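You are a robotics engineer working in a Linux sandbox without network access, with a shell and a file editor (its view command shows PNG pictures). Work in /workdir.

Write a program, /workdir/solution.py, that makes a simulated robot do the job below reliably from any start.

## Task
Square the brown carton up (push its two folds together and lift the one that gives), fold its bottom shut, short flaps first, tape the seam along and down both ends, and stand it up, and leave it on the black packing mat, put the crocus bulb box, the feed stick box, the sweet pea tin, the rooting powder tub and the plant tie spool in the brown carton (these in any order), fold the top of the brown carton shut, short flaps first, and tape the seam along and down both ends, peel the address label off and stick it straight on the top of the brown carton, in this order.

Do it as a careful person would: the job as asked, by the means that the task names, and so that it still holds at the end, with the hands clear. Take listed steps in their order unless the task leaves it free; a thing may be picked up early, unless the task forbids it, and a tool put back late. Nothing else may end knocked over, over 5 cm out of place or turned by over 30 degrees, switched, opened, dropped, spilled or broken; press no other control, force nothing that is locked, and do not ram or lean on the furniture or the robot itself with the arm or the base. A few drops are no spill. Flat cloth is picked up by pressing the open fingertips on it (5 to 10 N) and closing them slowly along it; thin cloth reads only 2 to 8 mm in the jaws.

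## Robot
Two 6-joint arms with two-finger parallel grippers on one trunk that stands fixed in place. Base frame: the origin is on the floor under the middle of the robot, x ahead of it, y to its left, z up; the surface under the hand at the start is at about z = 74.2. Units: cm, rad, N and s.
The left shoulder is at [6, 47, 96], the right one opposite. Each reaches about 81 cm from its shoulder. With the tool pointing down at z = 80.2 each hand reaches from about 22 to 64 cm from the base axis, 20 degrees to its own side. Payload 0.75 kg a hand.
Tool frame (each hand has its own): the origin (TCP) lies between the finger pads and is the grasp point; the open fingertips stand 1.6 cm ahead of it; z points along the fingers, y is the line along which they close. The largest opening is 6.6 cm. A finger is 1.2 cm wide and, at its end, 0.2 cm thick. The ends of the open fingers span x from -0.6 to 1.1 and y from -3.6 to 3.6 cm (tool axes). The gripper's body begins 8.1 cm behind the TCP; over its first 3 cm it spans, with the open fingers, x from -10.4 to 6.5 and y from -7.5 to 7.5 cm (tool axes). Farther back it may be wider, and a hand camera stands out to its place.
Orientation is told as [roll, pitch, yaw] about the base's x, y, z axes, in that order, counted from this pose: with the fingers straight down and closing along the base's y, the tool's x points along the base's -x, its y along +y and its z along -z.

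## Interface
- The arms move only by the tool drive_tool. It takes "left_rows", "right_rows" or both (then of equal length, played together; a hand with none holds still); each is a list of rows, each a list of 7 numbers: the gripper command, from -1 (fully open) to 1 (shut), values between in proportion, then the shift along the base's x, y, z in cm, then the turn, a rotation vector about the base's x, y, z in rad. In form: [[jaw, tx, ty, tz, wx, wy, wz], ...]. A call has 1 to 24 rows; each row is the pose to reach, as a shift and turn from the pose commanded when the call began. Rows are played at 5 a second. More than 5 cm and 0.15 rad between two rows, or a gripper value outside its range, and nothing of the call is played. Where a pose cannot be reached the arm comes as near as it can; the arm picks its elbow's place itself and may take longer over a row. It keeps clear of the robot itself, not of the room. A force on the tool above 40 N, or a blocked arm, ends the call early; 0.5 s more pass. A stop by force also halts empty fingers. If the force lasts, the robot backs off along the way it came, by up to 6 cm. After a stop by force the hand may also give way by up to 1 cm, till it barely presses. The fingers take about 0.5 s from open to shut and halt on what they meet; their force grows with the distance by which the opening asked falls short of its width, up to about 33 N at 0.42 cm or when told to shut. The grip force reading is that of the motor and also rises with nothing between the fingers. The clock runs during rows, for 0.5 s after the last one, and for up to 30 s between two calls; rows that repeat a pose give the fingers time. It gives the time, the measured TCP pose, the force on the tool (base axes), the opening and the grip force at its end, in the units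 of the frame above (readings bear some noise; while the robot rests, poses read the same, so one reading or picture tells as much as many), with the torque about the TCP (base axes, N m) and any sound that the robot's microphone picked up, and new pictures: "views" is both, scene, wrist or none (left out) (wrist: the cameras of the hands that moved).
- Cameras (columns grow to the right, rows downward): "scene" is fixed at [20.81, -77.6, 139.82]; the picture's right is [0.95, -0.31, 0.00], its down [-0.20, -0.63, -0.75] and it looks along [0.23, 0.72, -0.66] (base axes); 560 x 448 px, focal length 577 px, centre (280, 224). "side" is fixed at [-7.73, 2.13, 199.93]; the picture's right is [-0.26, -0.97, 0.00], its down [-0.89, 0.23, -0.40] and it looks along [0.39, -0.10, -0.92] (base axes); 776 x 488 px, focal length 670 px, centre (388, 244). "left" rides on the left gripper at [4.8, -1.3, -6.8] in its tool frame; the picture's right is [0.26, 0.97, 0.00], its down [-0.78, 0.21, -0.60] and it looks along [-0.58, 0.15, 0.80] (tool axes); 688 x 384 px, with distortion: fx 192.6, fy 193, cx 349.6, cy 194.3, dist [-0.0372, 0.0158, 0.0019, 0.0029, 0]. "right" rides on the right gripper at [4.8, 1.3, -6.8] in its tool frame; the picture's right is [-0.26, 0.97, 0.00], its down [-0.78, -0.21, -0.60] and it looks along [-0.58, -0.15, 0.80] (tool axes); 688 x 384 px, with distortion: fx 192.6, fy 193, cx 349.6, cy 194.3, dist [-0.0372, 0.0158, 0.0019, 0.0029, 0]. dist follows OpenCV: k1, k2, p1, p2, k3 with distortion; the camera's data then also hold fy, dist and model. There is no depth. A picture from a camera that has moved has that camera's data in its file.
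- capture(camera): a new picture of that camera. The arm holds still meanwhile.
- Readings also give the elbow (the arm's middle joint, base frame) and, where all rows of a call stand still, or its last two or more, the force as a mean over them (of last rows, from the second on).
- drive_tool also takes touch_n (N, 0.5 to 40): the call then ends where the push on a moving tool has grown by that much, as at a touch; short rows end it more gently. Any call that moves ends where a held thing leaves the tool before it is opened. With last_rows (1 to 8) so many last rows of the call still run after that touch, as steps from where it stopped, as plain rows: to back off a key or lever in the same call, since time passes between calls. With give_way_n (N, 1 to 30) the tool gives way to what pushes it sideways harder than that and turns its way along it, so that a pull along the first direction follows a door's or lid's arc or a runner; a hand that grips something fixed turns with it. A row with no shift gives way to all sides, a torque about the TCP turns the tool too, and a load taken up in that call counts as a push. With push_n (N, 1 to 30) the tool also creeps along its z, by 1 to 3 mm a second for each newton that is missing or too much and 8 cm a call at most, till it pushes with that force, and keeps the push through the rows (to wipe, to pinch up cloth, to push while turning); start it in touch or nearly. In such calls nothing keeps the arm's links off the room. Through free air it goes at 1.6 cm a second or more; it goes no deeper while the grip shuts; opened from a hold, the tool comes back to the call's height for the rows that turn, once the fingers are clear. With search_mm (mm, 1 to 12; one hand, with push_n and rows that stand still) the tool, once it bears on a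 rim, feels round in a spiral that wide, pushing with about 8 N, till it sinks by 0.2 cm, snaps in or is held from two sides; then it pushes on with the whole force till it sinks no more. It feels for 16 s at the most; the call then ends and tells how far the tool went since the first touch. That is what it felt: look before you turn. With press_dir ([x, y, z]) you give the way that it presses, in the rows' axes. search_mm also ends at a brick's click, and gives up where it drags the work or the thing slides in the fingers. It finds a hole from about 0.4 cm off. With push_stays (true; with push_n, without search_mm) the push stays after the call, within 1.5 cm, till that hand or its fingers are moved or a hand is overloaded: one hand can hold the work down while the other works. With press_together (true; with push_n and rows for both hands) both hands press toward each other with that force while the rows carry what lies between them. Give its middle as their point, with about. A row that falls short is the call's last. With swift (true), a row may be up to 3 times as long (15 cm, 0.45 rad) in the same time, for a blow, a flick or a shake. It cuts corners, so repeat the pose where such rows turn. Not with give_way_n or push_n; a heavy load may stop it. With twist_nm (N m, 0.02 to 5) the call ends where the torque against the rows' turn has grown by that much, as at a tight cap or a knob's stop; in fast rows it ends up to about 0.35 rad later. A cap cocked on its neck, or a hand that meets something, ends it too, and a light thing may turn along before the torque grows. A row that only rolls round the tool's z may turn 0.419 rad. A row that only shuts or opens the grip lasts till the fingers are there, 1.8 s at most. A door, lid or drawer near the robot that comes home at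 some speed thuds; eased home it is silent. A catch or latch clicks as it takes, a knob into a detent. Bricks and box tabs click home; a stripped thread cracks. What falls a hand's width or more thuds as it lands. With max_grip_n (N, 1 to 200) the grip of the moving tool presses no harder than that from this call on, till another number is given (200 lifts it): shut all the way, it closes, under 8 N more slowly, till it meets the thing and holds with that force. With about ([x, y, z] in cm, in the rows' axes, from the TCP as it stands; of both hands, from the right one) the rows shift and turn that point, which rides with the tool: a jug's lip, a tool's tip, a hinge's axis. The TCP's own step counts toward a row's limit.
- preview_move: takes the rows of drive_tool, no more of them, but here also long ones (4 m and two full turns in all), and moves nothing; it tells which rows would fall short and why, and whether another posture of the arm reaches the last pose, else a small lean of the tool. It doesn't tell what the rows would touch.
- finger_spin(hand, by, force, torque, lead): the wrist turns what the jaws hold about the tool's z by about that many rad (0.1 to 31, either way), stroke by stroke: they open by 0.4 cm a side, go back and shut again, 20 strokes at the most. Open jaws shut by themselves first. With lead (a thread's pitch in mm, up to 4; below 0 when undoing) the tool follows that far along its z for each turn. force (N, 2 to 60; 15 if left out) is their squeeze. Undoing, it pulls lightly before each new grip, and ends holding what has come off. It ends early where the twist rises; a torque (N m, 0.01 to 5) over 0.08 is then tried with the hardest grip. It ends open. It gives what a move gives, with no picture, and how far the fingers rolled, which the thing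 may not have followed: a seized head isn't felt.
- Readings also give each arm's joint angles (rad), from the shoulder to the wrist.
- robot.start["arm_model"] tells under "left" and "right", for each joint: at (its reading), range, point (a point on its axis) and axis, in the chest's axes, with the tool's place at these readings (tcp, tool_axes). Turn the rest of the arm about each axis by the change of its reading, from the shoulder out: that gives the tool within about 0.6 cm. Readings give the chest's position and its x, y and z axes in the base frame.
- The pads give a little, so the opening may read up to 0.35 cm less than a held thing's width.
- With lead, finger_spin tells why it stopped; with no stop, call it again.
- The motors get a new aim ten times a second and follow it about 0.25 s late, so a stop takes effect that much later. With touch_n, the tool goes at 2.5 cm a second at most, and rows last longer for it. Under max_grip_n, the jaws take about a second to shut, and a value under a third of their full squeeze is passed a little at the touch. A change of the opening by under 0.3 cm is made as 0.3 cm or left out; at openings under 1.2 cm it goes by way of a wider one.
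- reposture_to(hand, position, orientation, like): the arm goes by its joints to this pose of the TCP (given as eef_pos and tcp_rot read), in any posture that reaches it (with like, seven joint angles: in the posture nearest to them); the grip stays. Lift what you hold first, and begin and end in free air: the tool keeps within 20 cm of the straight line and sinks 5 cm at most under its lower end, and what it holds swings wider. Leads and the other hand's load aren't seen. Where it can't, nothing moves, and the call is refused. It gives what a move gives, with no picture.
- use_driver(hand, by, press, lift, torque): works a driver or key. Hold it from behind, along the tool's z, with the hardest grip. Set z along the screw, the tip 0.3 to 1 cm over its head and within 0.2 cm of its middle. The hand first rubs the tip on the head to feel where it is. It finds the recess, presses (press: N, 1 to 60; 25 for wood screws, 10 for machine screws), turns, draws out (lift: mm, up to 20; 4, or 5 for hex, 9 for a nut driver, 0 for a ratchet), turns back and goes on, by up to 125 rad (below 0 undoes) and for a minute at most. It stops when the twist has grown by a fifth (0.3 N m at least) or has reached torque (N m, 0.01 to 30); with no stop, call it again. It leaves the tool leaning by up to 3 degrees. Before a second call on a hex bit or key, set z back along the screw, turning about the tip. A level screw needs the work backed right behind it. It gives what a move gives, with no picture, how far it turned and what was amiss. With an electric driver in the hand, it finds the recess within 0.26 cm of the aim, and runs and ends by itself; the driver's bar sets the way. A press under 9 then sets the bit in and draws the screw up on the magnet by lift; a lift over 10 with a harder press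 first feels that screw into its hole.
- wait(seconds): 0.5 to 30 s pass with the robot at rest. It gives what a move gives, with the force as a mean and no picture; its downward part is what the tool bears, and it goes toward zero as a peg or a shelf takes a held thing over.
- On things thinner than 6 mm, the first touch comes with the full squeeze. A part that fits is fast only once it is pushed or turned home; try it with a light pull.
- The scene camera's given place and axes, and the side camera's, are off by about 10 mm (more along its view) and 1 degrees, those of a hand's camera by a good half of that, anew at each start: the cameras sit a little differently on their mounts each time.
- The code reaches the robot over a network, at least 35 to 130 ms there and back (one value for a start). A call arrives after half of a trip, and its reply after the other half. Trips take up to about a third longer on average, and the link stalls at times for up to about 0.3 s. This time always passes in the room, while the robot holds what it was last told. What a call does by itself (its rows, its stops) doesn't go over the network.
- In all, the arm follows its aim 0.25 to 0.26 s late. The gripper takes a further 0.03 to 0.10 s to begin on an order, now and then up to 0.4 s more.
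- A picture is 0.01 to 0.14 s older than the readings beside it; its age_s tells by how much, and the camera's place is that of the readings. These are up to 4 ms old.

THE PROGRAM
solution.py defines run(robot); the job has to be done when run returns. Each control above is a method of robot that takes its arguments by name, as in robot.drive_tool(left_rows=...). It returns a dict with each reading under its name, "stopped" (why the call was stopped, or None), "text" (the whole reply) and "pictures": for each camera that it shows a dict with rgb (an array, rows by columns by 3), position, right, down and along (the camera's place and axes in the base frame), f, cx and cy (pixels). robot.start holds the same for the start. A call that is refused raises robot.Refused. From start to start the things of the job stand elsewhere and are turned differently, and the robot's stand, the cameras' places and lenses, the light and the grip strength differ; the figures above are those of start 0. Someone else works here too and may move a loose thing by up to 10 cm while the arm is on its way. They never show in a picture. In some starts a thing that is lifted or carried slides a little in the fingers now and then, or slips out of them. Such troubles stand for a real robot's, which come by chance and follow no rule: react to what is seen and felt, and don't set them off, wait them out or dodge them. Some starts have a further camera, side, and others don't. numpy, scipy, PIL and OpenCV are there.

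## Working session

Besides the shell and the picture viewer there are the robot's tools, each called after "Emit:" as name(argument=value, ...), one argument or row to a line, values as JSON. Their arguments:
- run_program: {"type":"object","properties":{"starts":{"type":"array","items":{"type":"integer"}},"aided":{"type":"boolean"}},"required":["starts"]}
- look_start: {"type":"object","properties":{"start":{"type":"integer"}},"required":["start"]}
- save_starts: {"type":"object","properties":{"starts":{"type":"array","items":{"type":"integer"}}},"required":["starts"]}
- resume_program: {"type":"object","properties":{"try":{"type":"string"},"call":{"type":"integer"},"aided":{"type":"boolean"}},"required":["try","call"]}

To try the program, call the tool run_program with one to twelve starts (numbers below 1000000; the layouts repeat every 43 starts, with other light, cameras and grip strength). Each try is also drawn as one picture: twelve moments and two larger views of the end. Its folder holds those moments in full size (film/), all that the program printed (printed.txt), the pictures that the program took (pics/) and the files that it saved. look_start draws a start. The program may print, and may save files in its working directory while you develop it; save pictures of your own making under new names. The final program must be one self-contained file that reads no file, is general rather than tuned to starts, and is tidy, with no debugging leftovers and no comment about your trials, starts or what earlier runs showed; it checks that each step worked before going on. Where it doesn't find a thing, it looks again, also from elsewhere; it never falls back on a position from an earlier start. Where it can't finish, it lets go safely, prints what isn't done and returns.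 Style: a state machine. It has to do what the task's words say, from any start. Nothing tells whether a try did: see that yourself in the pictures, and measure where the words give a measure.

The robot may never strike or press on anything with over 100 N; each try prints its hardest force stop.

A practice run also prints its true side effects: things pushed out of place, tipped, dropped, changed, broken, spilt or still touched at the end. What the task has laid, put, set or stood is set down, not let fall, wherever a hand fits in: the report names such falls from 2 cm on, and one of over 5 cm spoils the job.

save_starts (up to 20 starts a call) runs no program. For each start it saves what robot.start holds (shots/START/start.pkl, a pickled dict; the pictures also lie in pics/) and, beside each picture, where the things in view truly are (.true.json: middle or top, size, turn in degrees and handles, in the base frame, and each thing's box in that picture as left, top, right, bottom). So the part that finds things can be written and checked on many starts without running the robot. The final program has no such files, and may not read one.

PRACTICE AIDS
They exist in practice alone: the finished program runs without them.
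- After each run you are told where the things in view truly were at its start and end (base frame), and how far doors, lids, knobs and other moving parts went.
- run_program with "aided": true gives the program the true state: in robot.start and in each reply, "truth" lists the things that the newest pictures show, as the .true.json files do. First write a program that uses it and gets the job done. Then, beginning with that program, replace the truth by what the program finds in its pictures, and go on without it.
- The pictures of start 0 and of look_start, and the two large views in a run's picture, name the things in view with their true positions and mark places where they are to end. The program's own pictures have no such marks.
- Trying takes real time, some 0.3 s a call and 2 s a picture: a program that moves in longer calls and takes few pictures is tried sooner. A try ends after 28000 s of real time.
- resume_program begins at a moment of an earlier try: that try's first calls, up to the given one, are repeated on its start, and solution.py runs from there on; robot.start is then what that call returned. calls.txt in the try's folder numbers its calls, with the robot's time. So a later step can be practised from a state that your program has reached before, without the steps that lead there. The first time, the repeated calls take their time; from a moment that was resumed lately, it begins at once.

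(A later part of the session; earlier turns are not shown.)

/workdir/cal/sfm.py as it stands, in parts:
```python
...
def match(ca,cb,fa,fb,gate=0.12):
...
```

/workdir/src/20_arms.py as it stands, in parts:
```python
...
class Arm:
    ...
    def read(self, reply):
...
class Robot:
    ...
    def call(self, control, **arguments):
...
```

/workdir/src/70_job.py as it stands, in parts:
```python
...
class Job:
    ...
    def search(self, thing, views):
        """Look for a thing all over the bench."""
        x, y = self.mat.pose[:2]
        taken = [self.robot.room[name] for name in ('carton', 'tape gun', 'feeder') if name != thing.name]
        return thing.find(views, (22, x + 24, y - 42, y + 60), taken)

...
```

```bash
cd /workdir; python3 -c "
import cv2,glob,numpy as np
fs=sorted(glob.glob('runs/105_start37/pics/55[0-9]_scene.png'));print(fs)
ims=[cv2.resize(cv2.imread(f)[150:400,170:450],None,fx=2,fy=2,interpolation=cv2.INTER_CUBIC) for f in fs[-3:]]
cv2.imwrite('tmp/a.png',np.hstack(ims))"; grep -n -A9 "^#6[2-4][0-9] up" runs/105_start37/log.txt | cut -c1-120;  grep -A6 "^#[0-9]* up" runs/105_start37/log.txt | head -7 | cut -c1-120
```

```text
['runs/105_start37/pics/557_scene.png']
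#170 up l[-0.   0.2  0.5] F[-2  2 19] w6.6 r[-0.2 -0.1 -0.9] F[ 0  0 -8] w2.1 _[41.9 -8.3 86.8] y144 t90 bbf90 bw87 fbf9
#174 [15.2 -0.1 -5.4] true [15.7  0.  -6.1 -8.8] F [-3 -3 -3] w2.08 carton off [-0.7 -0.2  1.4]
#176 [11.7 -0.1 -5.9] true [ 12.3   0.1  -6.7 -10.6] F [ 9  6 -8] w2.08 carton off [-0.7 -0.2  1.4]
#178 [10.9  0.3  2.8] true [ 11.6   0.5   2.  -10.5] F [ 1  0 -9] w2.08 carton off [-0.7 -0.2  1.4]
#180 [9.3 0.1 2.6] true [ 10.    0.3   1.8 -10.1] F [ 6  6 -5] w2.08 carton off [-0.7 -0.2  1.4]
#182 [3.  0.  1.9] true [ 3.4 -0.3  1.4 -3.8] F [4 4 6] w2.08 carton off [-0.7 -0.2  1.4]
#187 [-9.9 -0.   1.3] true [-9.  -0.3  1.5 45. ] F [ 5 -4  3] w2.08 carton off [-0.7 -0.2  1.4]
```

View /workdir/tmp/a.png

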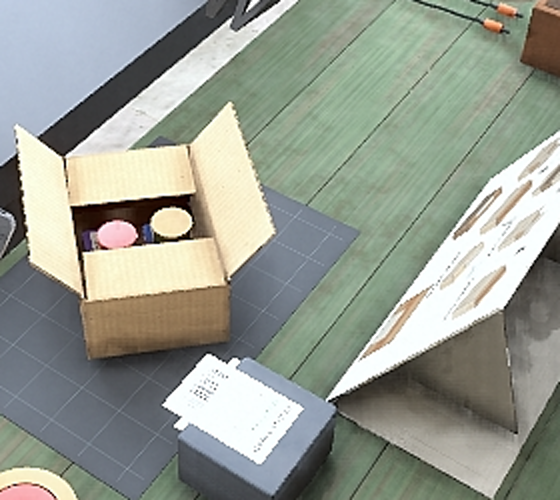

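```bash
cd /workdir; ls runs/105_start37/pics/*scene.png | sed 's/.*\///; s/_scene.png//' | tail -42 | tr '\n' ' '; sed -n '555,559p' runs/105_start37/calls.txt | cut -c1-150
```

```text
225 227 229 243 256 265 278 301 330 371 412 454 492 514 526 534 545 557 569 587 589 591 593 595 609 613 625 643 645 647 649 651 656 660 662 664 666 668 670 672 685 692 555 919.5 s capture
556 920.7 s drive_tool
557 920.8 s capture
558 923.7 s drive_tool
559 923.8 s capture
```

```bash
cd /workdir; python3 -c "
import cv2,glob,numpy as np
ims=[cv2.resize(cv2.imread('runs/105_start37/pics/%d_scene.png'%k)[130:390,130:400],None,fx=2,fy=2,interpolation=cv2.INTER_CUBIC) for k in (591,593,595)]
cv2.imwrite('tmp/a.png',np.hstack(ims))"; grep -A12 "^#6[0-9]* up" runs/105_start37/log.txt | head -7 | cut -c1-120
```

```text
#603 up l[-0.3 -0.3  0.4] F[-1  1 14] w6.6 r[-0.2 -0.  -0.8] F[ 0 -1 -9] w2.0 _[ 26.5 -15.2  79.4] y132 t90 btf90 bw87 f
#607 [14.8 -0.3 -5.8] true [15.2 -0.3 -6.5 -9.4] F [ 1  5 -9] w1.96 carton off [-0.6 -0.2  1. ]
#609 [12.1 -0.3 -5.5] true [ 12.3  -0.3  -6.2 -10.6] F [  6   5 -10] w1.96 carton off [-0.6 -0.2  1. ]
#611 [11.2  0.1  3.3] true [ 11.7   0.    2.6 -10.3] F [  1   2 -11] w1.96 carton off [-0.6 -0.2  1. ]
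#613 [ 9.7 -0.1  2.9] true [10.2 -0.2  2.1 -9.8] F [ 4  7 -7] w1.96 carton off [-0.6 -0.2  1. ]
#615 [ 3.  -0.2  1.8] true [ 3.3 -0.3  1.2 -3.7] F [ 2 -2  2] w1.96 carton off [-0.6 -0.2  1. ]
#620 [-9.9 -0.1  1.3] true [-9.2 -0.4  1.3 43.9] F [ 6 -4  5] w1.96 carton off [-0.6 -0.2  1. ]
```

View /workdir/tmp/a.png

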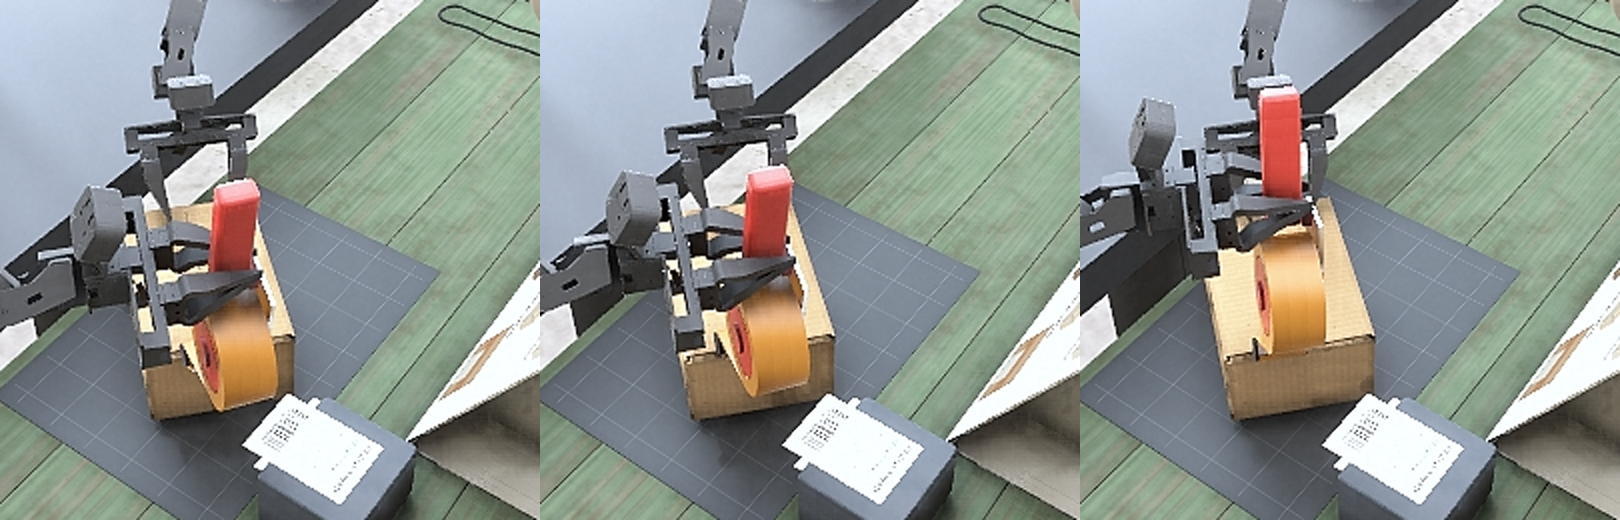

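```bash
cd /workdir; cat > tmp/c.py <<'E'
import re,glob,numpy as np
np.set_printoptions(suppress=True,precision=1,linewidth=200)
for f in sorted(glob.glob('runs/105_start*/log.txt')):
    L=open(f).read().split('\n')
    for i,l in enumerate(L):
        if re.match(r'#\d+ up ',l):
            rows=[]
            for m in L[i+1:i+16]:
                if ' true ' not in m: 
                    if rows: break
                    continue
                v=[float(x) for x in re.findall(r'-?\d+\.?\d*',m.split(' ',1)[1])]
                rows.append(v)
            if len(rows)>4:
                r=rows
                print(f[14:17],'wall %.1f off %.1f true %.1f | top z %.1f (%.1f) | in %.1f %.1f (%.1f %.1f) | %.1f w%.2f'%(r[1][0],r[1][-3],r[1][3],r[2][2],r[2][5],r[3][0],r[3][2],r[3][3],r[3][5],r[4][0],r[4][10]), ('far %.1f (%.1f) off %.1f n %.1f'%(r[7][0],r[7][3],r[7][-3],r[7][4]-r[7][-2]) if len(r)>7 else ''))
E
python3 tmp/c.py
```

```text
0/l wall 12.2 off -0.6 true 12.3 | top z 3.0 (2.4) | in 9.5 2.8 (9.8 2.2) | 3.0 w2.09 far -12.6 (-12.7) off -0.6 n -0.1
13/ wall 12.0 off -0.5 true 12.4 | top z 3.3 (2.7) | in 9.5 3.1 (9.7 2.5) | 2.9 w2.18 far -12.6 (-12.9) off -0.5 n -0.6
13/ wall 10.6 off -2.1 true 10.9 | top z 2.0 (1.4) | in 8.9 1.7 (9.4 1.1) | 4.6 w2.32 
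2/l wall 12.2 off -1.1 true 12.0 | top z 3.4 (3.0) | in 9.5 3.0 (9.3 2.6) | 3.0 w2.16 far -12.2 (-13.4) off -1.0 n -0.5
2/l wall 12.1 off -1.0 true 11.9 | top z 2.9 (2.5) | in 9.4 2.8 (9.3 2.4) | 2.9 w2.16 far -12.5 (-13.4) off -1.0 n -0.5
22/ wall 11.9 off -0.6 true 12.2 | top z 3.0 (2.4) | in 9.4 2.9 (9.5 2.2) | 2.8 w2.18 far -11.6 (-13.0) off -0.6 n -0.6
22/ wall 12.2 off -0.6 true 12.5 | top z 3.3 (2.5) | in 10.8 2.9 (11.1 2.2) | 5.5 w2.65 
30/ wall 11.8 off -0.5 true 12.6 | top z 3.2 (2.4) | in 9.4 3.0 (9.9 2.3) | 3.1 w2.08 far -12.0 (-12.9) off -0.5 n -0.2
30/ wall 12.0 off -0.4 true 12.7 | top z 3.1 (2.4) | in 9.6 2.8 (10.2 2.1) | 3.0 w2.10 far -12.0 (-12.7) off -0.4 n -0.5
37/ wall 11.7 off -0.7 true 12.3 | top z 2.8 (2.0) | in 9.3 2.6 (10.0 1.8) | 3.0 w2.08 far -12.6 (-13.0) off -0.7 n -0.8
37/ wall 11.9 off -0.7 true 12.4 | top z 2.4 (1.8) | in 9.8 2.3 (10.6 1.5) | 6.3 w2.48 
37/ wall 12.1 off -0.6 true 12.3 | top z 3.3 (2.6) | in 9.7 2.9 (10.2 2.1) | 3.0 w1.96 far -12.8 (-13.0) off -0.6 n -0.9
47/ wall 11.8 off -0.5 true 12.3 | top z 2.8 (2.0) | in 9.5 2.6 (10.1 1.7) | 2.9 w2.00 far -12.1 (-12.7) off -0.5 n -0.1
47/ wall 11.8 off -0.6 true 12.3 | top z 2.6 (2.1) | in 9.6 2.4 (10.4 2.0) | 3.0 w2.20 
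6/l wall 12.0 off -0.7 true 12.2 | top z 2.9 (2.2) | in 9.5 2.7 (9.9 2.0) | 2.9 w2.04 far -12.8 (-13.0) off -0.8 n -0.5
6/l wall 11.8 off -0.6 true 12.3 | top z 2.9 (2.2) | in 9.4 2.8 (10.1 2.0) | 3.1 w2.07 far -12.7 (-13.1) off -0.6 n -1.2
60/ wall 11.7 off -0.9 true 12.2 | top z 3.2 (2.5) | in 9.6 3.0 (10.0 2.4) | 3.0 w2.06 
60/ wall 11.9 off -0.9 true 12.3 | top z 3.2 (2.5) | in 9.5 2.9 (10.1 2.2) | 3.1 w2.06 
76/ wall 11.5 off -1.2 true 11.6 | top z 3.3 (2.7) | in 9.4 3.0 (9.7 2.2) | 2.9 w2.11 far -12.0 (-13.5) off -1.2 n -0.8
76/ wall 11.8 off -1.2 true 11.7 | top z 3.4 (2.8) | in 9.3 3.1 (9.4 2.5) | 2.9 w2.18 far -11.6 (-13.3) off -1.2 n -0.3
81/ wall 11.5 off -1.0 true 11.9 | top z 3.2 (2.3) | in 9.5 3.0 (10.1 2.1) | 3.0 w2.11 far -12.3 (-13.3) off -1.0 n -0.8
81/ wall 11.9 off -0.8 true 12.2 | top z 3.1 (2.4) | in 9.6 3.0 (9.9 2.2) | 3.0 w2.11 far -11.9 (-13.0) off -0.8 n 0.0
```

```bash
cd /workdir; sed -n 1,199p src/60_things.py
```

```text
# ---------------------------------------------------------------------------- the things

CARD = dict(card=1, tape=1, yellow=0)


class Thing:
    """A thing made of parts (palette, faces in its own axes), and the pose (x, y, yaw) it was last seen at."""

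    slack = (8,)                        # degrees of doubt in its angles for each cm in its place

    def __init__(self, name, size, parts, period=180.0, middle=(0, 0), least=0.4):
        self.name, self.size, self.period, self.middle, self.least = name, vec(*size), period, vec(*middle, 0), least
        self.palettes, self.faces = zip(*parts)
        self.pose, self.base, self.least_area = None, TABLE_Z, 0.4 * size[0] * size[1]
        if not period:
            self.slack = (0,)

    @property
    def axes(self):
        return about(Z, self.pose[2])

    @property
    def place(self):
        return vec(*self.pose[:3], self.base)

    @property
    def flat(self):
        return self.size[2] < 2

    @property
    def centre(self):
        return vec(*self.pose[:2], self.base + self.size[2] / 2) + self.axes @ self.middle

    def shapes(self, poses):
        return [posed(faces + self.base * Z, poses) for faces in self.faces]

    def solid(self):
        return Solid(self.centre, self.size, self.axes, round=not self.period)

    def refine(self, views, guess, spread, **options):
        """The pose near the guess that fits best, and how well: above 1 if it is the thing.

        On the carton only the last part counts, which has the thing's own colour.
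        """
        pose, contrasts, areas = fit(views, self.palettes, self.shapes, guess, spread * vec(1, 1, *self.slack), **options)
        marks = contrasts / self.least
        return pose, min(marks[-1] if self.base > MAT_Z else marks.min(), areas.max() / self.least_area)

    def track(self, views, guess=None, spread=1.0, **options):
        """Look for the thing near a guess, by default where it was; True if it is seen there."""
        pose, quality = self.refine(views, self.pose if guess is None else guess, spread, **options)
        if quality > 1:
            self.take(pose)
        return quality > 1

    def take(self, pose):
        self.pose = pose

    def find(self, views, box, taken=()):
        """Look for the thing anywhere in the box (x0, x1, y0, y1), except on the taken solids."""
        if self.faces[0] is None:
            guesses = [self.pose + np.pad(way, (0, len(self.pose) - 2)) for way in product((-7, 0, 7), repeat=2)]
            best = max((self.refine(views, guess, 2, rounds=8) for guess in guesses), key=lambda result: result[1])
            return self.track(views, best[0])
        heights = [self.base + faces[..., 2].max() for faces in self.faces]
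        best = (None, 0.0)
        for place in likely_places(views, self.palettes, heights, min(self.size[:2]), box, taken, 3):
            for yaw in np.arange(0, self.period or 1, 60):
                trial = self.refine(views, (*(place - about(Z, yaw)[:2] @ self.middle), yaw), 2, rounds=8)
                best = max(best, trial, key=lambda result: result[1])
            if best[1] > 1.3:
                break
        return best[1] > 0.5 and self.track(views, (*best[0][:2], wrap(best[0][2], self.period or 1)), 0.6)


def printed_box(name, colour, size):
    faces = block((-size[0] / 2, size[0] / 2), (-size[1] / 2, size[1] / 2), (0, size[2]))
    return Thing(name, size, [({colour: 1, 'pale': 1, 'dark': 0}, faces), ({colour: 1}, faces)], least=0.18)


def goods():
    """What goes into the carton, in the order of packing."""
    return [printed_box('feed stick box', 'yellow', (10, 4.5, 2.4)),
            printed_box('crocus bulb box', 'purple', (9, 5.5, 4)),
            printed_box('sweet pea tin', 'blue', (7.5, 5, 2.2)),
            Thing('rooting powder tub', (4.4, 4.4, 4), [(dict(red=1), drum(2.2, (3.2, 4)))], period=0),
            Thing('plant tie spool', (4.5, 4.5, 4), [(dict(card=1), drum(2.25, (3.7, 4))),
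                                                     (dict(twine=1), drum(2.0, (0.3, 3.7)))], period=0, least=(0.25, 0.08))]


class TapeGun(Thing):
    """The gun as it lies on its side. Its origin is the roller and its handle points along -x."""

    HUB = vec(-10.3, 6.35, 0)

    def __init__(self):
        red = np.concatenate([block((-29.2, -16.3), (2.55, 4.55), (1.5, 4.45)), drum(3.6, (5.3, 5.5), 12) + self.HUB])
        super().__init__('tape gun', (31, 5.6, 5.6), [(dict(red=1), red)], period=360, middle=(-14, 2), least=0.5)
        self.least_area = 35

    def solid(self):
        hub = vec(*self.pose[:2], self.centre[2]) + self.axes @ self.HUB
        return Solids([super().solid(), Solid(hub, (11.2, 11.2, 5.6), round=True)])


def packing_mat():
    mat = Thing('mat', (30, 44, 0.2), [(dict(dark=1, card=0.3), block((-15, 15), (-22, 22), (0, 0.2))[5:])], least=0.2)
    mat.slack = (0.5,)
    return mat


def address_label():
    faces = block((-5.7, 5.7), (-3.8, 3.8), (0, 7.5))[5:]
    return Thing('label', (11.4, 7.6, 7.5), [(dict(pale=1, dark=-0.6), faces)])


def flat_carton():
    """Its x runs from the bottom flaps to the top flaps; its two folds lie at the ends of y."""
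    faces = np.concatenate([block((-12.55, 12.55), (-18.2, 18.2), (0.2, 1.1)), block((-5, 5), (-18.6, 18.6), (0.2, 1.1))])
    return Thing('carton', (25, 37, 1.3), [(CARD, faces)], least=0.5)


class Tube(Thing):
    """The carton on its front wall. Its pose is that wall's, and the angle at which the end walls rise."""

    slack = (3, 6)

    def __init__(self, pose):
        super().__init__('carton', (25, 30, 16), [(CARD, None)], least=0.55)
        self.pose = pose

    def shapes(self, poses):
        rise = 15.35 * (np.outer(sin(poses[:, 3]), Z) - np.outer(cos(poses[:, 3]), Y))
        ring = np.stack([0 * rise + 11.2 * Y, 0 * rise - 11.2 * Y, rise - 11.2 * Y, rise + 11.2 * Y], 1) + (MAT_Z + 0.2) * Z
        ahead = np.roll(ring, 1, 1)
        return [posed(np.stack([ring - 12.55 * X, ring + 12.55 * X, ahead + 12.55 * X, ahead - 12.55 * X], 2), poses)]

    @property
    def back_wall(self):
        return vec(*self.pose[:2], MAT_Z + 0.2) + self.axes @ (15.35 * vec(0, -cos(self.pose[3]), sin(self.pose[3])))

    def solid(self):
        return Solid(at_height((self.back_wall[:2] + self.pose[:2]) / 2, 82), (25, 23 + 15 * abs(cos(self.pose[3])), 16), self.axes)


HALF_LENGTH, HALF_WIDTH, FLAP = 11.35, 7.85, 7.5
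UPRIGHT_RIM, UPTURNED_RIM = 84.6, 91.8


class Carton(Thing):
    """The carton as it stands. Its pose also has its skew and how far its four upper flaps lean in.

    Its own axes are e along the seam, n across it, and z; the flaps are those at +e, -e, +n and -n.
    """

    def __init__(self, rim, pose):
        super().__init__('carton', (2 * HALF_LENGTH, 2 * HALF_WIDTH, rim - TABLE_Z), [(CARD, None)], least=0.5)
        self.rim, self.pose, self.flaps_seen = rim, vec(*pose), None

    def take(self, pose):
        """Outlines tell the flaps' angles only roughly, so these are kept apart."""
        self.pose[:4], self.flaps_seen = pose[:4], pose[4:]

    @property
    def e(self):
        return azimuth(self.pose[2])

    @property
    def n(self):
        return azimuth(self.pose[2] + 90)

    @property
    def flaps(self):
        return self.pose[4:]

    @property
    def slack(self):
        return (3, 3, *np.where(self.flaps == 90, 0, 10))

    def at(self, s=0.0, n=0.0, up=0.0):
        """A point told from the middle of the rim."""
        return vec(*self.pose[:2], self.rim + up) + s * self.e + n * self.n

    def shapes(self, poses):
        body = block((-HALF_LENGTH, HALF_LENGTH), (-HALF_WIDTH, HALF_WIDTH), (MAT_Z + 0.1, self.rim))
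        faces = list(np.repeat(body[:4 if self.rim == UPTURNED_RIM else 5, None], len(poses), 1))
        for angle, out, far, half, up in zip(poses[:, 4:].T, (X, -X, Y, -Y), (11.25, 11.25, 7.75, 7.75),
                                             (7.15, 7.15, 10.65, 10.65), (0, 0, 0.35, 0.35)):
            ends = out * far + (self.rim + up) * Z + np.outer([1, -1, -1, 1], np.cross(Z, out)) * half
            faces.append(ends + (np.outer(cos(angle), Z) - np.outer(sin(angle), out))[:, None] * vec(0, 0, FLAP, FLAP)[:, None])
        faces = np.stack(faces, 1)
        faces[..., 0] += faces[..., 1] * sin(poses[:, 3, None, None])
        return [posed(faces, poses)]

    def solid(self):
        flaps = [Solid(face.mean(0), (norm(face[1] - face[0]), 1.5, FLAP), frame(face[2] - face[1], face[1] - face[0]))
                 for face in self.shapes(self.pose[None])[0][0, -4:]]
        return Solids([super().solid()] + flaps)
```

```bash
cd /workdir; cat > tools/lg.py <<'E'
"""lg.py RUN START [from_call] [to_call] [regex]: compact log"""
import sys,re
run,st=sys.argv[1:3]; a=int(sys.argv[3]) if len(sys.argv)>3 else 0; b=int(sys.argv[4]) if len(sys.argv)>4 else 99999; pat=sys.argv[5] if len(sys.argv)>5 else ''
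n=0
for l in open('runs/%s_start%s/log.txt'%(run,st)):
    m=re.match(r'[= ]*#(\d+)',l)
    if m: n=int(m[1])
    if not a<=n<=b: continue
    if pat and l.startswith('#') and not re.search(pat,l): continue
    l=re.sub(r' [bflr]bf(-?[0-2]|8[89]|9[01])\b','',l); l=re.sub(r' (bw|lw|rw)(8[5-9]|9[0-5])\b','',l); l=re.sub(r' +',' ',l).replace('[ ','[').replace(' ]',']').replace('carton off','off').replace('. ',' ').replace('.]',']').replace('-0 ','0 ').replace('; the commanded pose is now the measured one','')
    print(l.rstrip()[:200])
E
echo 13; python3 tools/lg.py 105 13 770 797; echo 47;  python3 tools/lg.py 105 47 | grep -v "^#" | tail -22 | cut -c1-140
```

```text
13
#772 see carton [40.6 -9.9 -20.4 2.2 75.8 3.9 -57.9 -46.4] q1.5 moved 0.3 off [-0.1 0.3 0.4]_[38 -16.8 79.4] y160 t90 btf-56 ftf-37 ltf97 rtf0
#777 pinched l[0.2 0.3 -0.1] F[1 -2 0] w6.6 r[-0.3 -0.4 0.1] F[3 5 0] w3.4 _[37.1 -16.5 79.4] y159 t90 btf-56 ftf-37 rtf132
#784 see carton [39.6 -9.7 -21.4 1.8 90 78.7 -57.8 -47.6] q1.5 moved 1.0 off [-0.1 0.3 0.4]_[36.9 -16.5 79.4] y159 t90 btf-56 ftf-37 ltf96 rtf78
== #784 t1104 r757 seal
#787 right down l[0.9 0.7 -0] F[-2 9 7] w0.0 r[0.3 -2.5 -0.9] F[0 -11 13] w6.5 _[42.8 -14.9 79.4] y170 t90 btf-66 ftf3 ltf96 rtf78
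#788 down l[-0.9 0.4 -1.6] F[0 0 4] w0.0 r[-0.8 -1.4 -1.6] F[0 0 2] w6.6 _[42.1 -13.5 79.4] y166 t90 btf-61 ftf-6 rtf96
#792 held l[0.3 1.1 -1.5] F[0 4 9] w6.6 r[-0.1 -0.1 -0.1] F[4 4 -1] w6.6 _[42.1 -13.4 79.4] y166 t90 ftf-11 rtf122
#796 see carton [44.2 -6.3 -14.2 3.1 90 90 90 90] q1.5 moved 4.9 off [-0.3 0.1 0.2]_[42.1 -13.5 79.4] y166 t90 btf-57 ftf-11 rtf122
47
== #412 t626 r483 swing_round
== #425 t647 r497 pack
== #442 t672 r510 pack
== #464 t709 r533 pack
== #479 t732 r544 pack
== #501 t768 r566 pack
== #518 t795 r580 pack
== #541 t834 r602 pack
== #557 t861 r614 pack
== #578 t896 r634 pack
== #594 t921 r645 pack
== #616 t956 r664 fold_short_flaps
== #644 t1009 r701 seal
 #687 STOP stopped in row 1 (left hand): the held thing left the tool
seal: an arm was stopped (stopped in row 1 (left hand): the held thing left the tool)
seal: the left arm cannot reach [52 -20 95]
seal: the left arm cannot reach [52 -20 95]
seal: the left arm cannot reach [52 -20 95]
seal: the left arm cannot reach [52 -20 95]
seal: the left arm cannot reach [52 -20 95]
Traceback Failed it did not work in 6 tries [('step', 2010)]
end #743 t1153 real 803
```

```bash
cd /workdir; python3 tools/lg.py 105 13 400 770 'see carton|wall|splayed' | grep -v "== .* pack" | cut -c1-150; echo 47;  python3 tools/lg.py 105 47 644 700| cut -c1-150; sed -n '683,688p' runs/105_start47/calls.txt
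```

```text
== #403 t465 r376 fold_short_flaps
#407 see carton [40.3 -10.5 -44.9 0.2 1 3.1 4.8 1.1] q1.6 moved 0.8 off [0.3 0.4 0.9]_[46.1 -4.9 86.8] y136 t90
#419 see carton [40.7 -12 -46.1 -0.7 114.9 2.6 5.5 0.6] q1.6 moved 1.5 off [0.3 0.2 1.1]_[46.5 -6.6 86.8] y135 t90 lbf94
 #424 STOP stopped in row 1 (right hand): the held thing left the tool
#431 see carton [39.8 -11.2 -43.2 0.3 90 94.4 4.5 -0.8] q1.6 moved 1.2 off [0.3 0.4 1.2]_[45.4 -5.5 86.8] y138 t90 lbf94 rbf97
== #431 t517 r404 seal
#443 see carton [40.6 -13.3 -43.6 -0.5 90 90 90 90] q1.6 moved 2.0 off [-0.5 0.1 1.6]_[45.4 -7.2 86.8] y138 t90 lbf94 rbf97 rtf0
 #484 heard snap
== #485 t608 r469 put_gun_away
== #496 t636 r485 turn_over
#500 see carton [40.3 -13.6 -43.3 -1.6 90 90 90 90] q1.6 moved 0.5 off [-0.5 0.5 1.3]_[45.4 -7.2 86.8] y138 t90 lbf94 rbf97
== #508 t665 r503 open_top
#512 see carton [39.6 -10 44.2 2.8 6 2.4 4.4 6.2] q1.8 moved 0.1 off [0.5 0 -0.2]_[34.7 -4.1 79.4] y44 t90 btf1 ftf0 ltf0 rtf0
#516 splayed l[0.4 -0.2 0.7] F[2 -2 7] w0.0 r[0 0.3 0.6] F[-10 -2 6] w0.0 _[34.8 -4.1 79.4] y45 t90 btf-72 ftf-69 ltf0 rtf0
#522 see carton [39.8 -9.8 44.9 2.6 6 1.7 -41.4 -12.5] q1.7 moved 0.2 off [0.5 -0.1 0.1]_[34.8 -4.1 79.4] y45 t90 btf-39 ftf-37 ltf0 rtf0
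== #522 t689 r520 swing_round
#527 wall l[0.2 0.3 0.1] F[4 -3 2] w6.6 r[0 -0.3 -0.2] F[3 4 1] w0.3 _[34.3 -4.2 79.5] y46 t90 btf-39 ftf-37 ltf0
#535 see carton [39.3 -10.8 -42.5 1.2 7.2 4.5 -38.7 -46.5] q1.7 moved 0.9 off [-0.3 0.3 0.5]_[34.1 -16.1 79.4] y138 t90 btf-39 ftf-37 ltf0 rtf0
#557 see carton [39.2 -10.8 -42.6 1 7.2 4.3 -39.1 -47.1] q1.7 moved 0.1 off [-0.2 0.3 0.6]_[34.1 -16.1 79.4] y138 t90 btf-39 ftf-37 ltf0 rtf0
#595 see carton [39.2 -10.8 -42.6 1 6.1 3.5 -38.6 -45.3] q1.7 moved 0.0 off [-0.2 0.3 0.6]_[34.1 -16.1 79.4] y138 t90 btf-39 ftf-37 ltf0 rtf0
pack: the crocus bulb box has moved
#623 see carton [39.2 -10.8 -42.6 1 7.3 4.8 -39.5 -48.5] q1.6 moved 0.1 off [-0.2 0.4 0.6]_[34.1 -16.1 79.4] y138 t90 btf-39 ftf-37 ltf0 rtf0
#663 see carton [38.9 -11.1 -41.5 0.9 6.7 3.4 -38.9 -46.3] q1.6 moved 0.4 off [-0.2 0.3 0.5]_[33.9 -16.5 79.4] y139 t90 btf-39 ftf-37 ltf0 rtf0
#702 see carton [41.6 -10.1 -12.5 1.8 8.6 1.3 -53.6 -3.8] q1.5 moved 2.9 off [-0.1 0.2 0.5]_[40 -17.4 79.4] y168 t90 btf-53 ftf-37 ltf0 rtf0
#738 see carton [40.6 -9.6 -20.9 1.9 5 3.3 -57.2 -46.4] q1.5 moved 1.1 off [-0.1 0.3 -0.1]_[37.9 -16.5 79.4] y159 t90 btf-56 ftf-37 ltf0 rtf0
== #756 t1051 r724 fold_short_flaps
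#760 see carton [40.7 -9.6 -20.8 2.2 6.6 3 -57 -45.2] q1.5 moved 0.1 off [-0.1 0.2 -0.2]_[37.9 -16.5 79.4] y159 t90 btf-56 ftf-37 ltf0 rtf0
 #765 STOP stopped in row 1 (right hand): the held thing left the tool
47
#644 see carton [37.1 -10.9 -43.4 -0.3 90 107.8 -41.1 -50.7] q1.5 moved 0.0 off [-0.2 0.1 -0.6]_[31.7 -16.2 79.5] y136 t90 btf-39 ftf-36 ltf87 rtf93
== #644 t1009 r701 seal
#647 right down l[-0.9 -0.6 -0.2] F[2 0 2] w0.0 r[-0.7 -0.2 -0.5] F[1 2 14] w6.6 _[30.6 -18 79.4] y137 t90 btf-24 ftf90 ltf90 rtf93
#648 down l[-1.2 -0.4 -0.7] F[0 -4 11] w0.0 r[-0.7 -0.2 -0.5] F[1 4 11] w6.6 _[30.6 -18 79.4] y137 t90 btf90 ftf90 ltf90 rtf93
#652 held l[-0.1 -0.1 0.1] F[-2 4 14] w6.6 r[-0.1 -0.3 -0.5] F[4 5 0] w6.6 _[31.8 -19.1 79.4] y138 t90 btf90 ftf90 ltf90 rtf93
#656 see carton [37.3 -13.8 -42.5 2.7 90 90 90 90] q1.7 moved 2.3 off [-0.6 0 0.5]_[31.8 -19.1 79.4] y138 t90 btf90 ftf90 rtf93
#660 see tape gun [62 -52.4 -4.9] q1.7 moved 2.0 None
#665 gun l[-0.1 -0.2 0.1] F[-1 2 13] w6.6 r[0 0.1 0] F[-2 -1 1] w2.2 _[31.8 -19.1 79.4] y138 t90 btf90 ftf90 rtf93
#668 up l[-0.1 -0.2 0.1] F[-1 2 15] w6.6 r[-0.3 -0.1 -0.9] F[0 0 -8] w2.2 _[31.8 -19.1 79.4] y138 t90 btf90 ftf90 rtf93
#672 [15.1 -0.1 -5.4] true [14.9 -0.5 -5.2 -11.8] F [0 1 2] w2.20 off [-0.6 0 0.5]
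#674 [11.8 -0.5 -6] true [12.3 -0.5 -6.1 -11] F [6 5 -9] w2.20 off [-0.6 0 0.5]
#676 [11.2 0 2.6] true [12.1 0 2.1 -10.1] F [0 0 -10] w2.17 off [-0.6 0 0.5]
#678 [9.6 -0.1 2.4] true [10.4 -0.2 2 -9.6] F [5 6 -8] w2.17 off [-0.6 0 0.5]
#680 [3 -0.7 0.8] true [3 -1.1 1.1 -5.1] F [3 6 0] w2.20 off [-0.6 0 0.5]
#685 [-10.4 -0.9 -0.2] true [-10.5 -0.6 -0.6 39.6] F [5 -5 -2] w2.23 off [-1.4 4.5 -40.5]
 #687 STOP stopped in row 1 (left hand): the held thing left the tool
seal: an arm was stopped (stopped in row 1 (left hand): the held thing left the tool)
683 1085.1 s drive_tool
684 1086.7 s drive_tool
685 1086.8 s capture
686 1088.4 s drive_tool
687 1089.9 s drive_tool
688 1090.8 s drive_tool
```

```bash
cd /workdir; cat > tools/pic.py <<'E'
"""pic.py RUN START cam x0 x1 y0 y1 scale call...: pictures taken at calls -> tmp/a.png"""
import sys,glob,cv2,numpy as np,json,re
run,st,cam=sys.argv[1:4]; x0,x1,y0,y1=map(int,sys.argv[4:8]); sc=float(sys.argv[8]); calls=list(map(int,sys.argv[9:]))
d='runs/%s_start%s/'%(run,st)
C=[l.split() for l in open(d+'calls.txt') if re.match(r'\d',l)]
caps=[int(c[0]) for c in C if c[3]=='capture']
fs=sorted((int(f.split('/')[-1].split('_')[0]),f) for f in glob.glob(d+'pics/*.png')); fs=[f for k,f in fs if k>0]
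m=dict(zip(caps[::-1],fs[::-1])); ims=[]
for c in calls:
    k=min((k for k in m if cam in m[k].split('/')[-1]),key=lambda k:abs(k-c)); print(k,m[k])
    ims.append(cv2.resize(cv2.imread(m[k])[y0:y1,x0:x1],None,fx=sc,fy=sc,interpolation=cv2.INTER_CUBIC))
cv2.imwrite('tmp/a.png',np.hstack(ims))
E
python3 tools/pic.py 105 47 scene 110 400 110 400 1.8 678 680 685
```

```text
678 runs/105_start47/pics/721_scene.png
680 runs/105_start47/pics/723_scene.png
685 runs/105_start47/pics/728_scene.png
```

View /workdir/tmp/a.png

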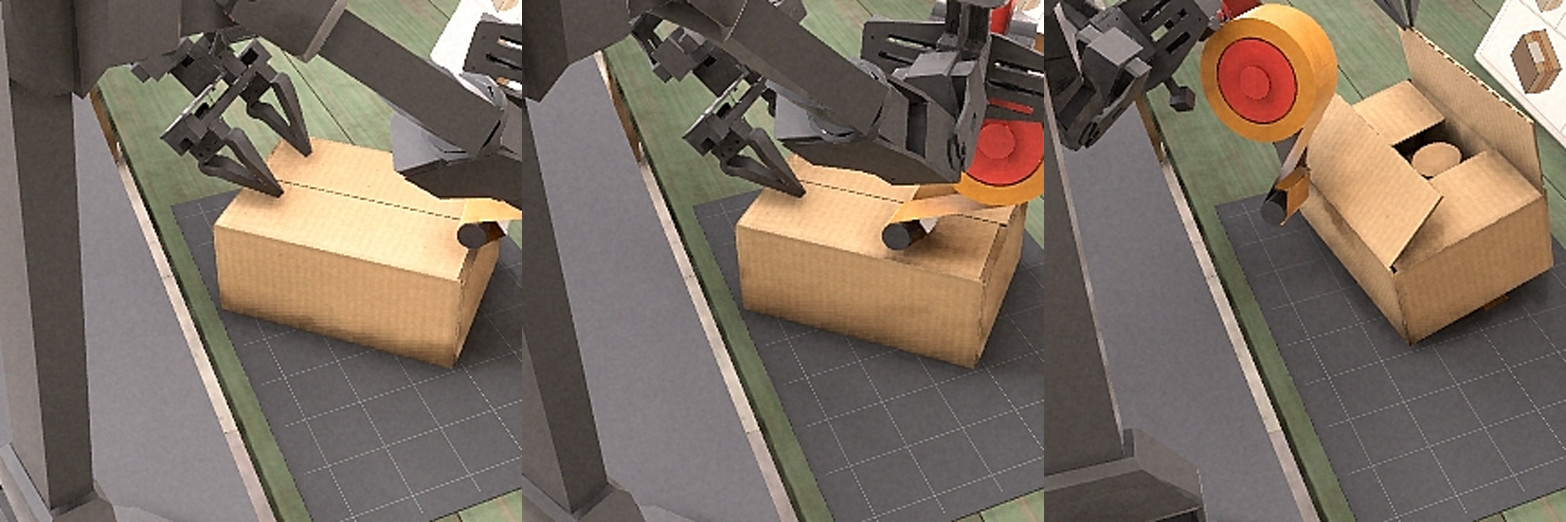

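```bash
cd /workdir; python3 -c "
import cv2,glob,numpy as np
rows=[]
for s in (2,6,30,76,37,81):
    r=[]
    for cam in ('right','left'):
        fs=sorted(glob.glob('runs/105_start%d/pics/*_%s.png'%(s,cam)))
        for f in fs[-2:]:
            r.append(cv2.resize(cv2.imread(f)[110:290,250:450],None,fx=1.3,fy=1.3,interpolation=cv2.INTER_CUBIC))
    rows.append(np.vstack(r))
cv2.imwrite('tmp/a.png',np.hstack(rows))"
```

```text
(no output)
```

View /workdir/tmp/a.png

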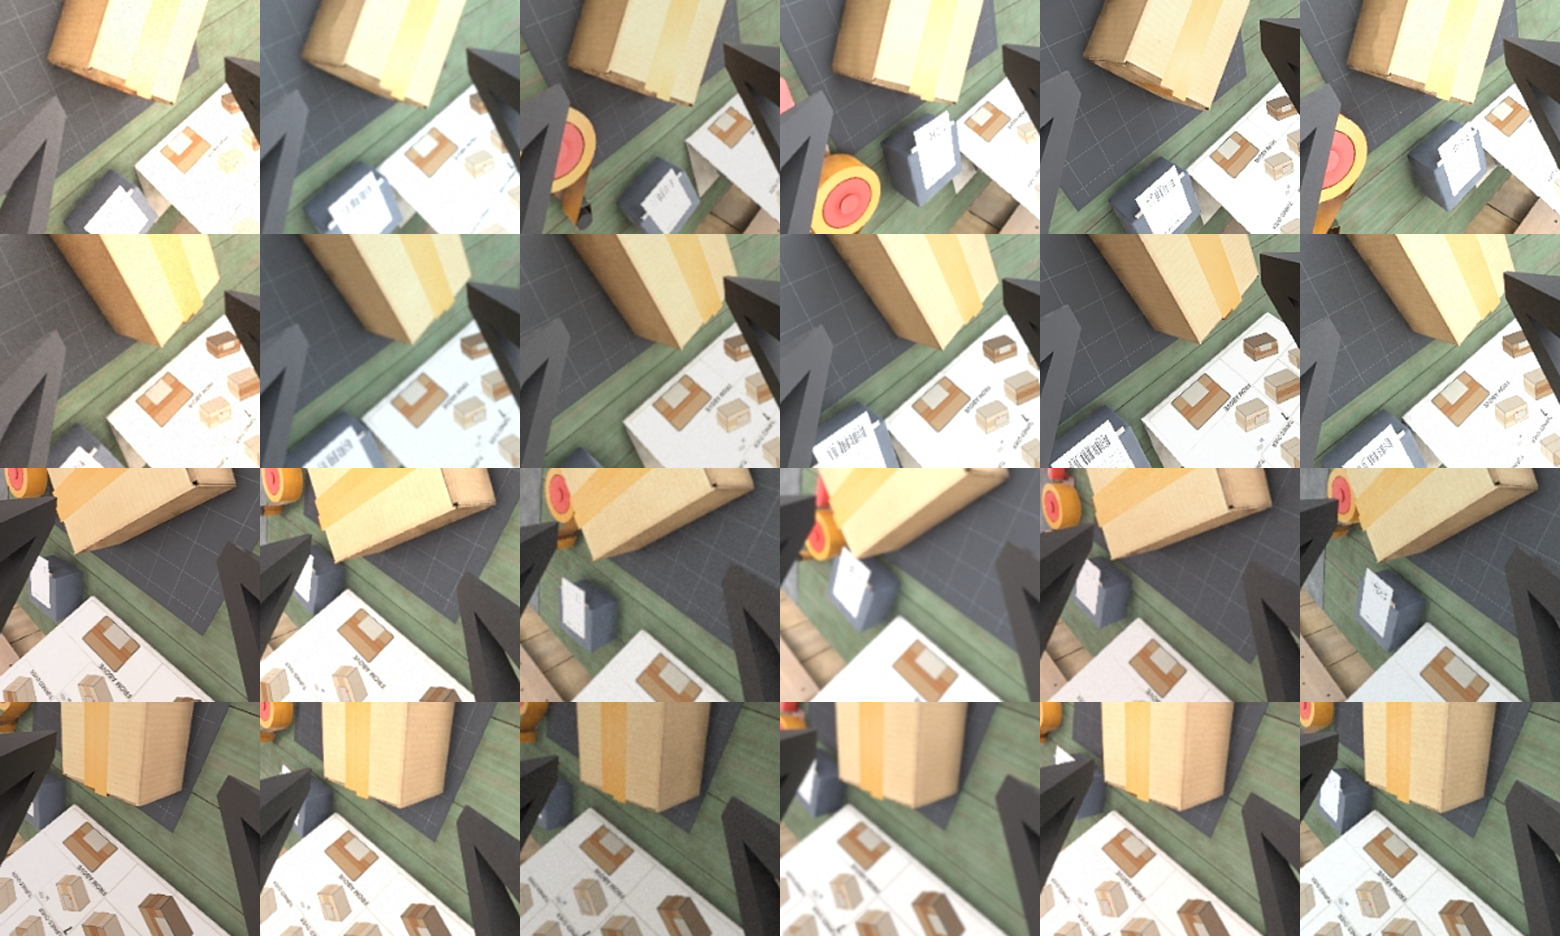

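```bash
cd /workdir; python3 tools/pic.py 105 37 scene 60 330 110 380 1.45 611 613 615 620; cp tmp/a.png tmp/b.png; grep -n -B1 -A8 "^#[0-9]* up" runs/105_start47/log.txt | head -9 | cut -c1-100; python3 tools/pic.py 105 47 scene 170 440 90 360 1.45 365 369 371 376;  python3 -c "
import cv2,numpy as np
cv2.imwrite('tmp/a.png',np.vstack([cv2.imread('tmp/b.png'),cv2.imread('tmp/a.png')]))"
```

```text
611 runs/105_start37/pics/647_scene.png
613 runs/105_start37/pics/649_scene.png
615 runs/105_start37/pics/651_scene.png
620 runs/105_start37/pics/656_scene.png
86-#341 gun l[0.1 0.1 0.3] F[ 0  0 18] w6.6 r[-0.1  0.1 -0.1] F[-2  0  3] w2.1 _[42.3 -7.4 86.8] y13
87:#344 up l[0.1 0.1 0.3] F[ 0  1 19] w6.6 r[-0.2 -0.1 -0.8] F[ 0  0 -9] w2.0 _[42.3 -7.4 86.8] y138
88-#348 [14.6  0.1 -5.4] true [ 14.8   0.3  -6.  -10.4] F [1 1 0] w1.98 carton off [-0.5 -0.4  0.3]
89-#350 [11.8 -0.2 -5.8] true [ 12.3   0.3  -6.5 -10.9] F [ 8  6 -8] w1.98 carton off [-0.5 -0.4  0.
90-#352 [11.1  0.2  2.8] true [ 11.6   0.6   2.  -11.2] F [ 1  0 -9] w1.98 carton off [-0.5 -0.4  0.
91-#354 [ 9.5 -0.   2.6] true [ 10.1   0.4   1.7 -10. ] F [ 6  7 -4] w1.98 carton off [-0.5 -0.4  0.
92-#356 [ 2.9 -0.1  1.7] true [ 2.5 -0.4  1.4 -6.4] F [3 4 5] w2.00 carton off [-0.5 -0.4  0.3]
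93-#361 [-10.   -0.1   1.2] true [-8.3 -0.3  1.5 46.7] F [ 5 -4  2] w2.02 carton off [-0.5 -0.4  0.3
94-#365 [-13.4  -0.1  -1.1] true [-12.9  -0.4  -1.7  57.5] F [-2  1  0] w1.98 carton off [-0.5 -0.4 
365 runs/105_start47/pics/403_scene.png
369 runs/105_start47/pics/407_scene.png
371 runs/105_start47/pics/409_scene.png
377 runs/105_start47/pics/415_scene.png
```

View /workdir/tmp/a.png

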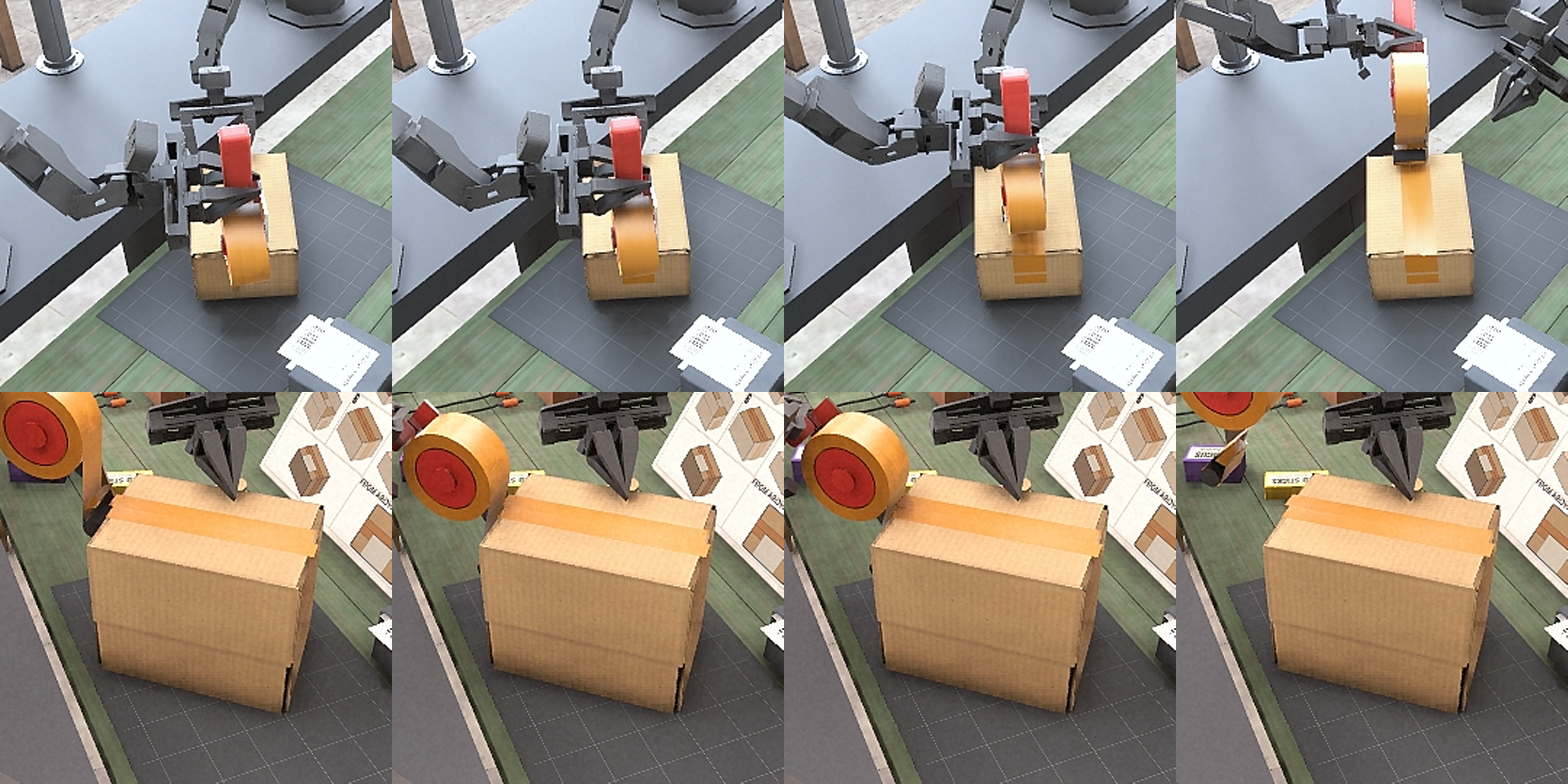

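```bash
cd /workdir; cat > tmp/d.py <<'E'
import sys,glob,cv2,numpy as np,re,json
def picmap(d):
    C=[l.split() for l in open(d+'calls.txt') if re.match(r'\d',l)]
    caps=[int(c[0]) for c in C if c[3]=='capture']
    fs=sorted((int(f.split('/')[-1].split('_')[0]),f) for f in glob.glob(d+'pics/*.png')); fs=[f for k,f in fs if k>0]
    return dict(zip(caps[::-1],fs[::-1]))
cols=[]
for s in sys.argv[2:]:
    d='runs/%s_start%s/'%(sys.argv[1],s); m=picmap(d); L=open(d+'log.txt').read()
    r=[]
    for state,cams in (('open_top',('scene','right','left')),('pack',('scene',))):
        a=int(re.findall(r'== #(\d+) .* '+state,L)[0])-(6 if state=='pack' else 0)
        see=re.search(r'#(\d+) see carton \[ *(\S+) +(\S+)',L[L.index('== #',L.index(state if state!='pack' else 'swing_round')-30):])
        P=np.array([float(see[2]),float(see[3]),80])
        for cam in cams:
            k=min(k for k in m if k>a and cam in m[k].split('/')[-1]); j=json.load(open(m[k][:-3]+'json')); im=cv2.imread(m[k])
            v=P-j['position']; z=v@j['along']; u=int(j['cx']+j['f']*(v@j['right'])/z); w=int(j['cy']+j['f']*(v@j['down'])/z); h=int(j['f']*17/z)
            im=cv2.copyMakeBorder(im,200,200,200,200,0)
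            r.append(cv2.resize(im[w+200-h:w+200+h,u+200-h:u+200+h],(260,260),interpolation=cv2.INTER_CUBIC))
    cols.append(np.vstack(r))
cv2.imwrite('tmp/a.png',np.hstack(cols))
E
python3 tmp/d.py 105 2 47 30 76 37 81
```

```text
(no output)
```

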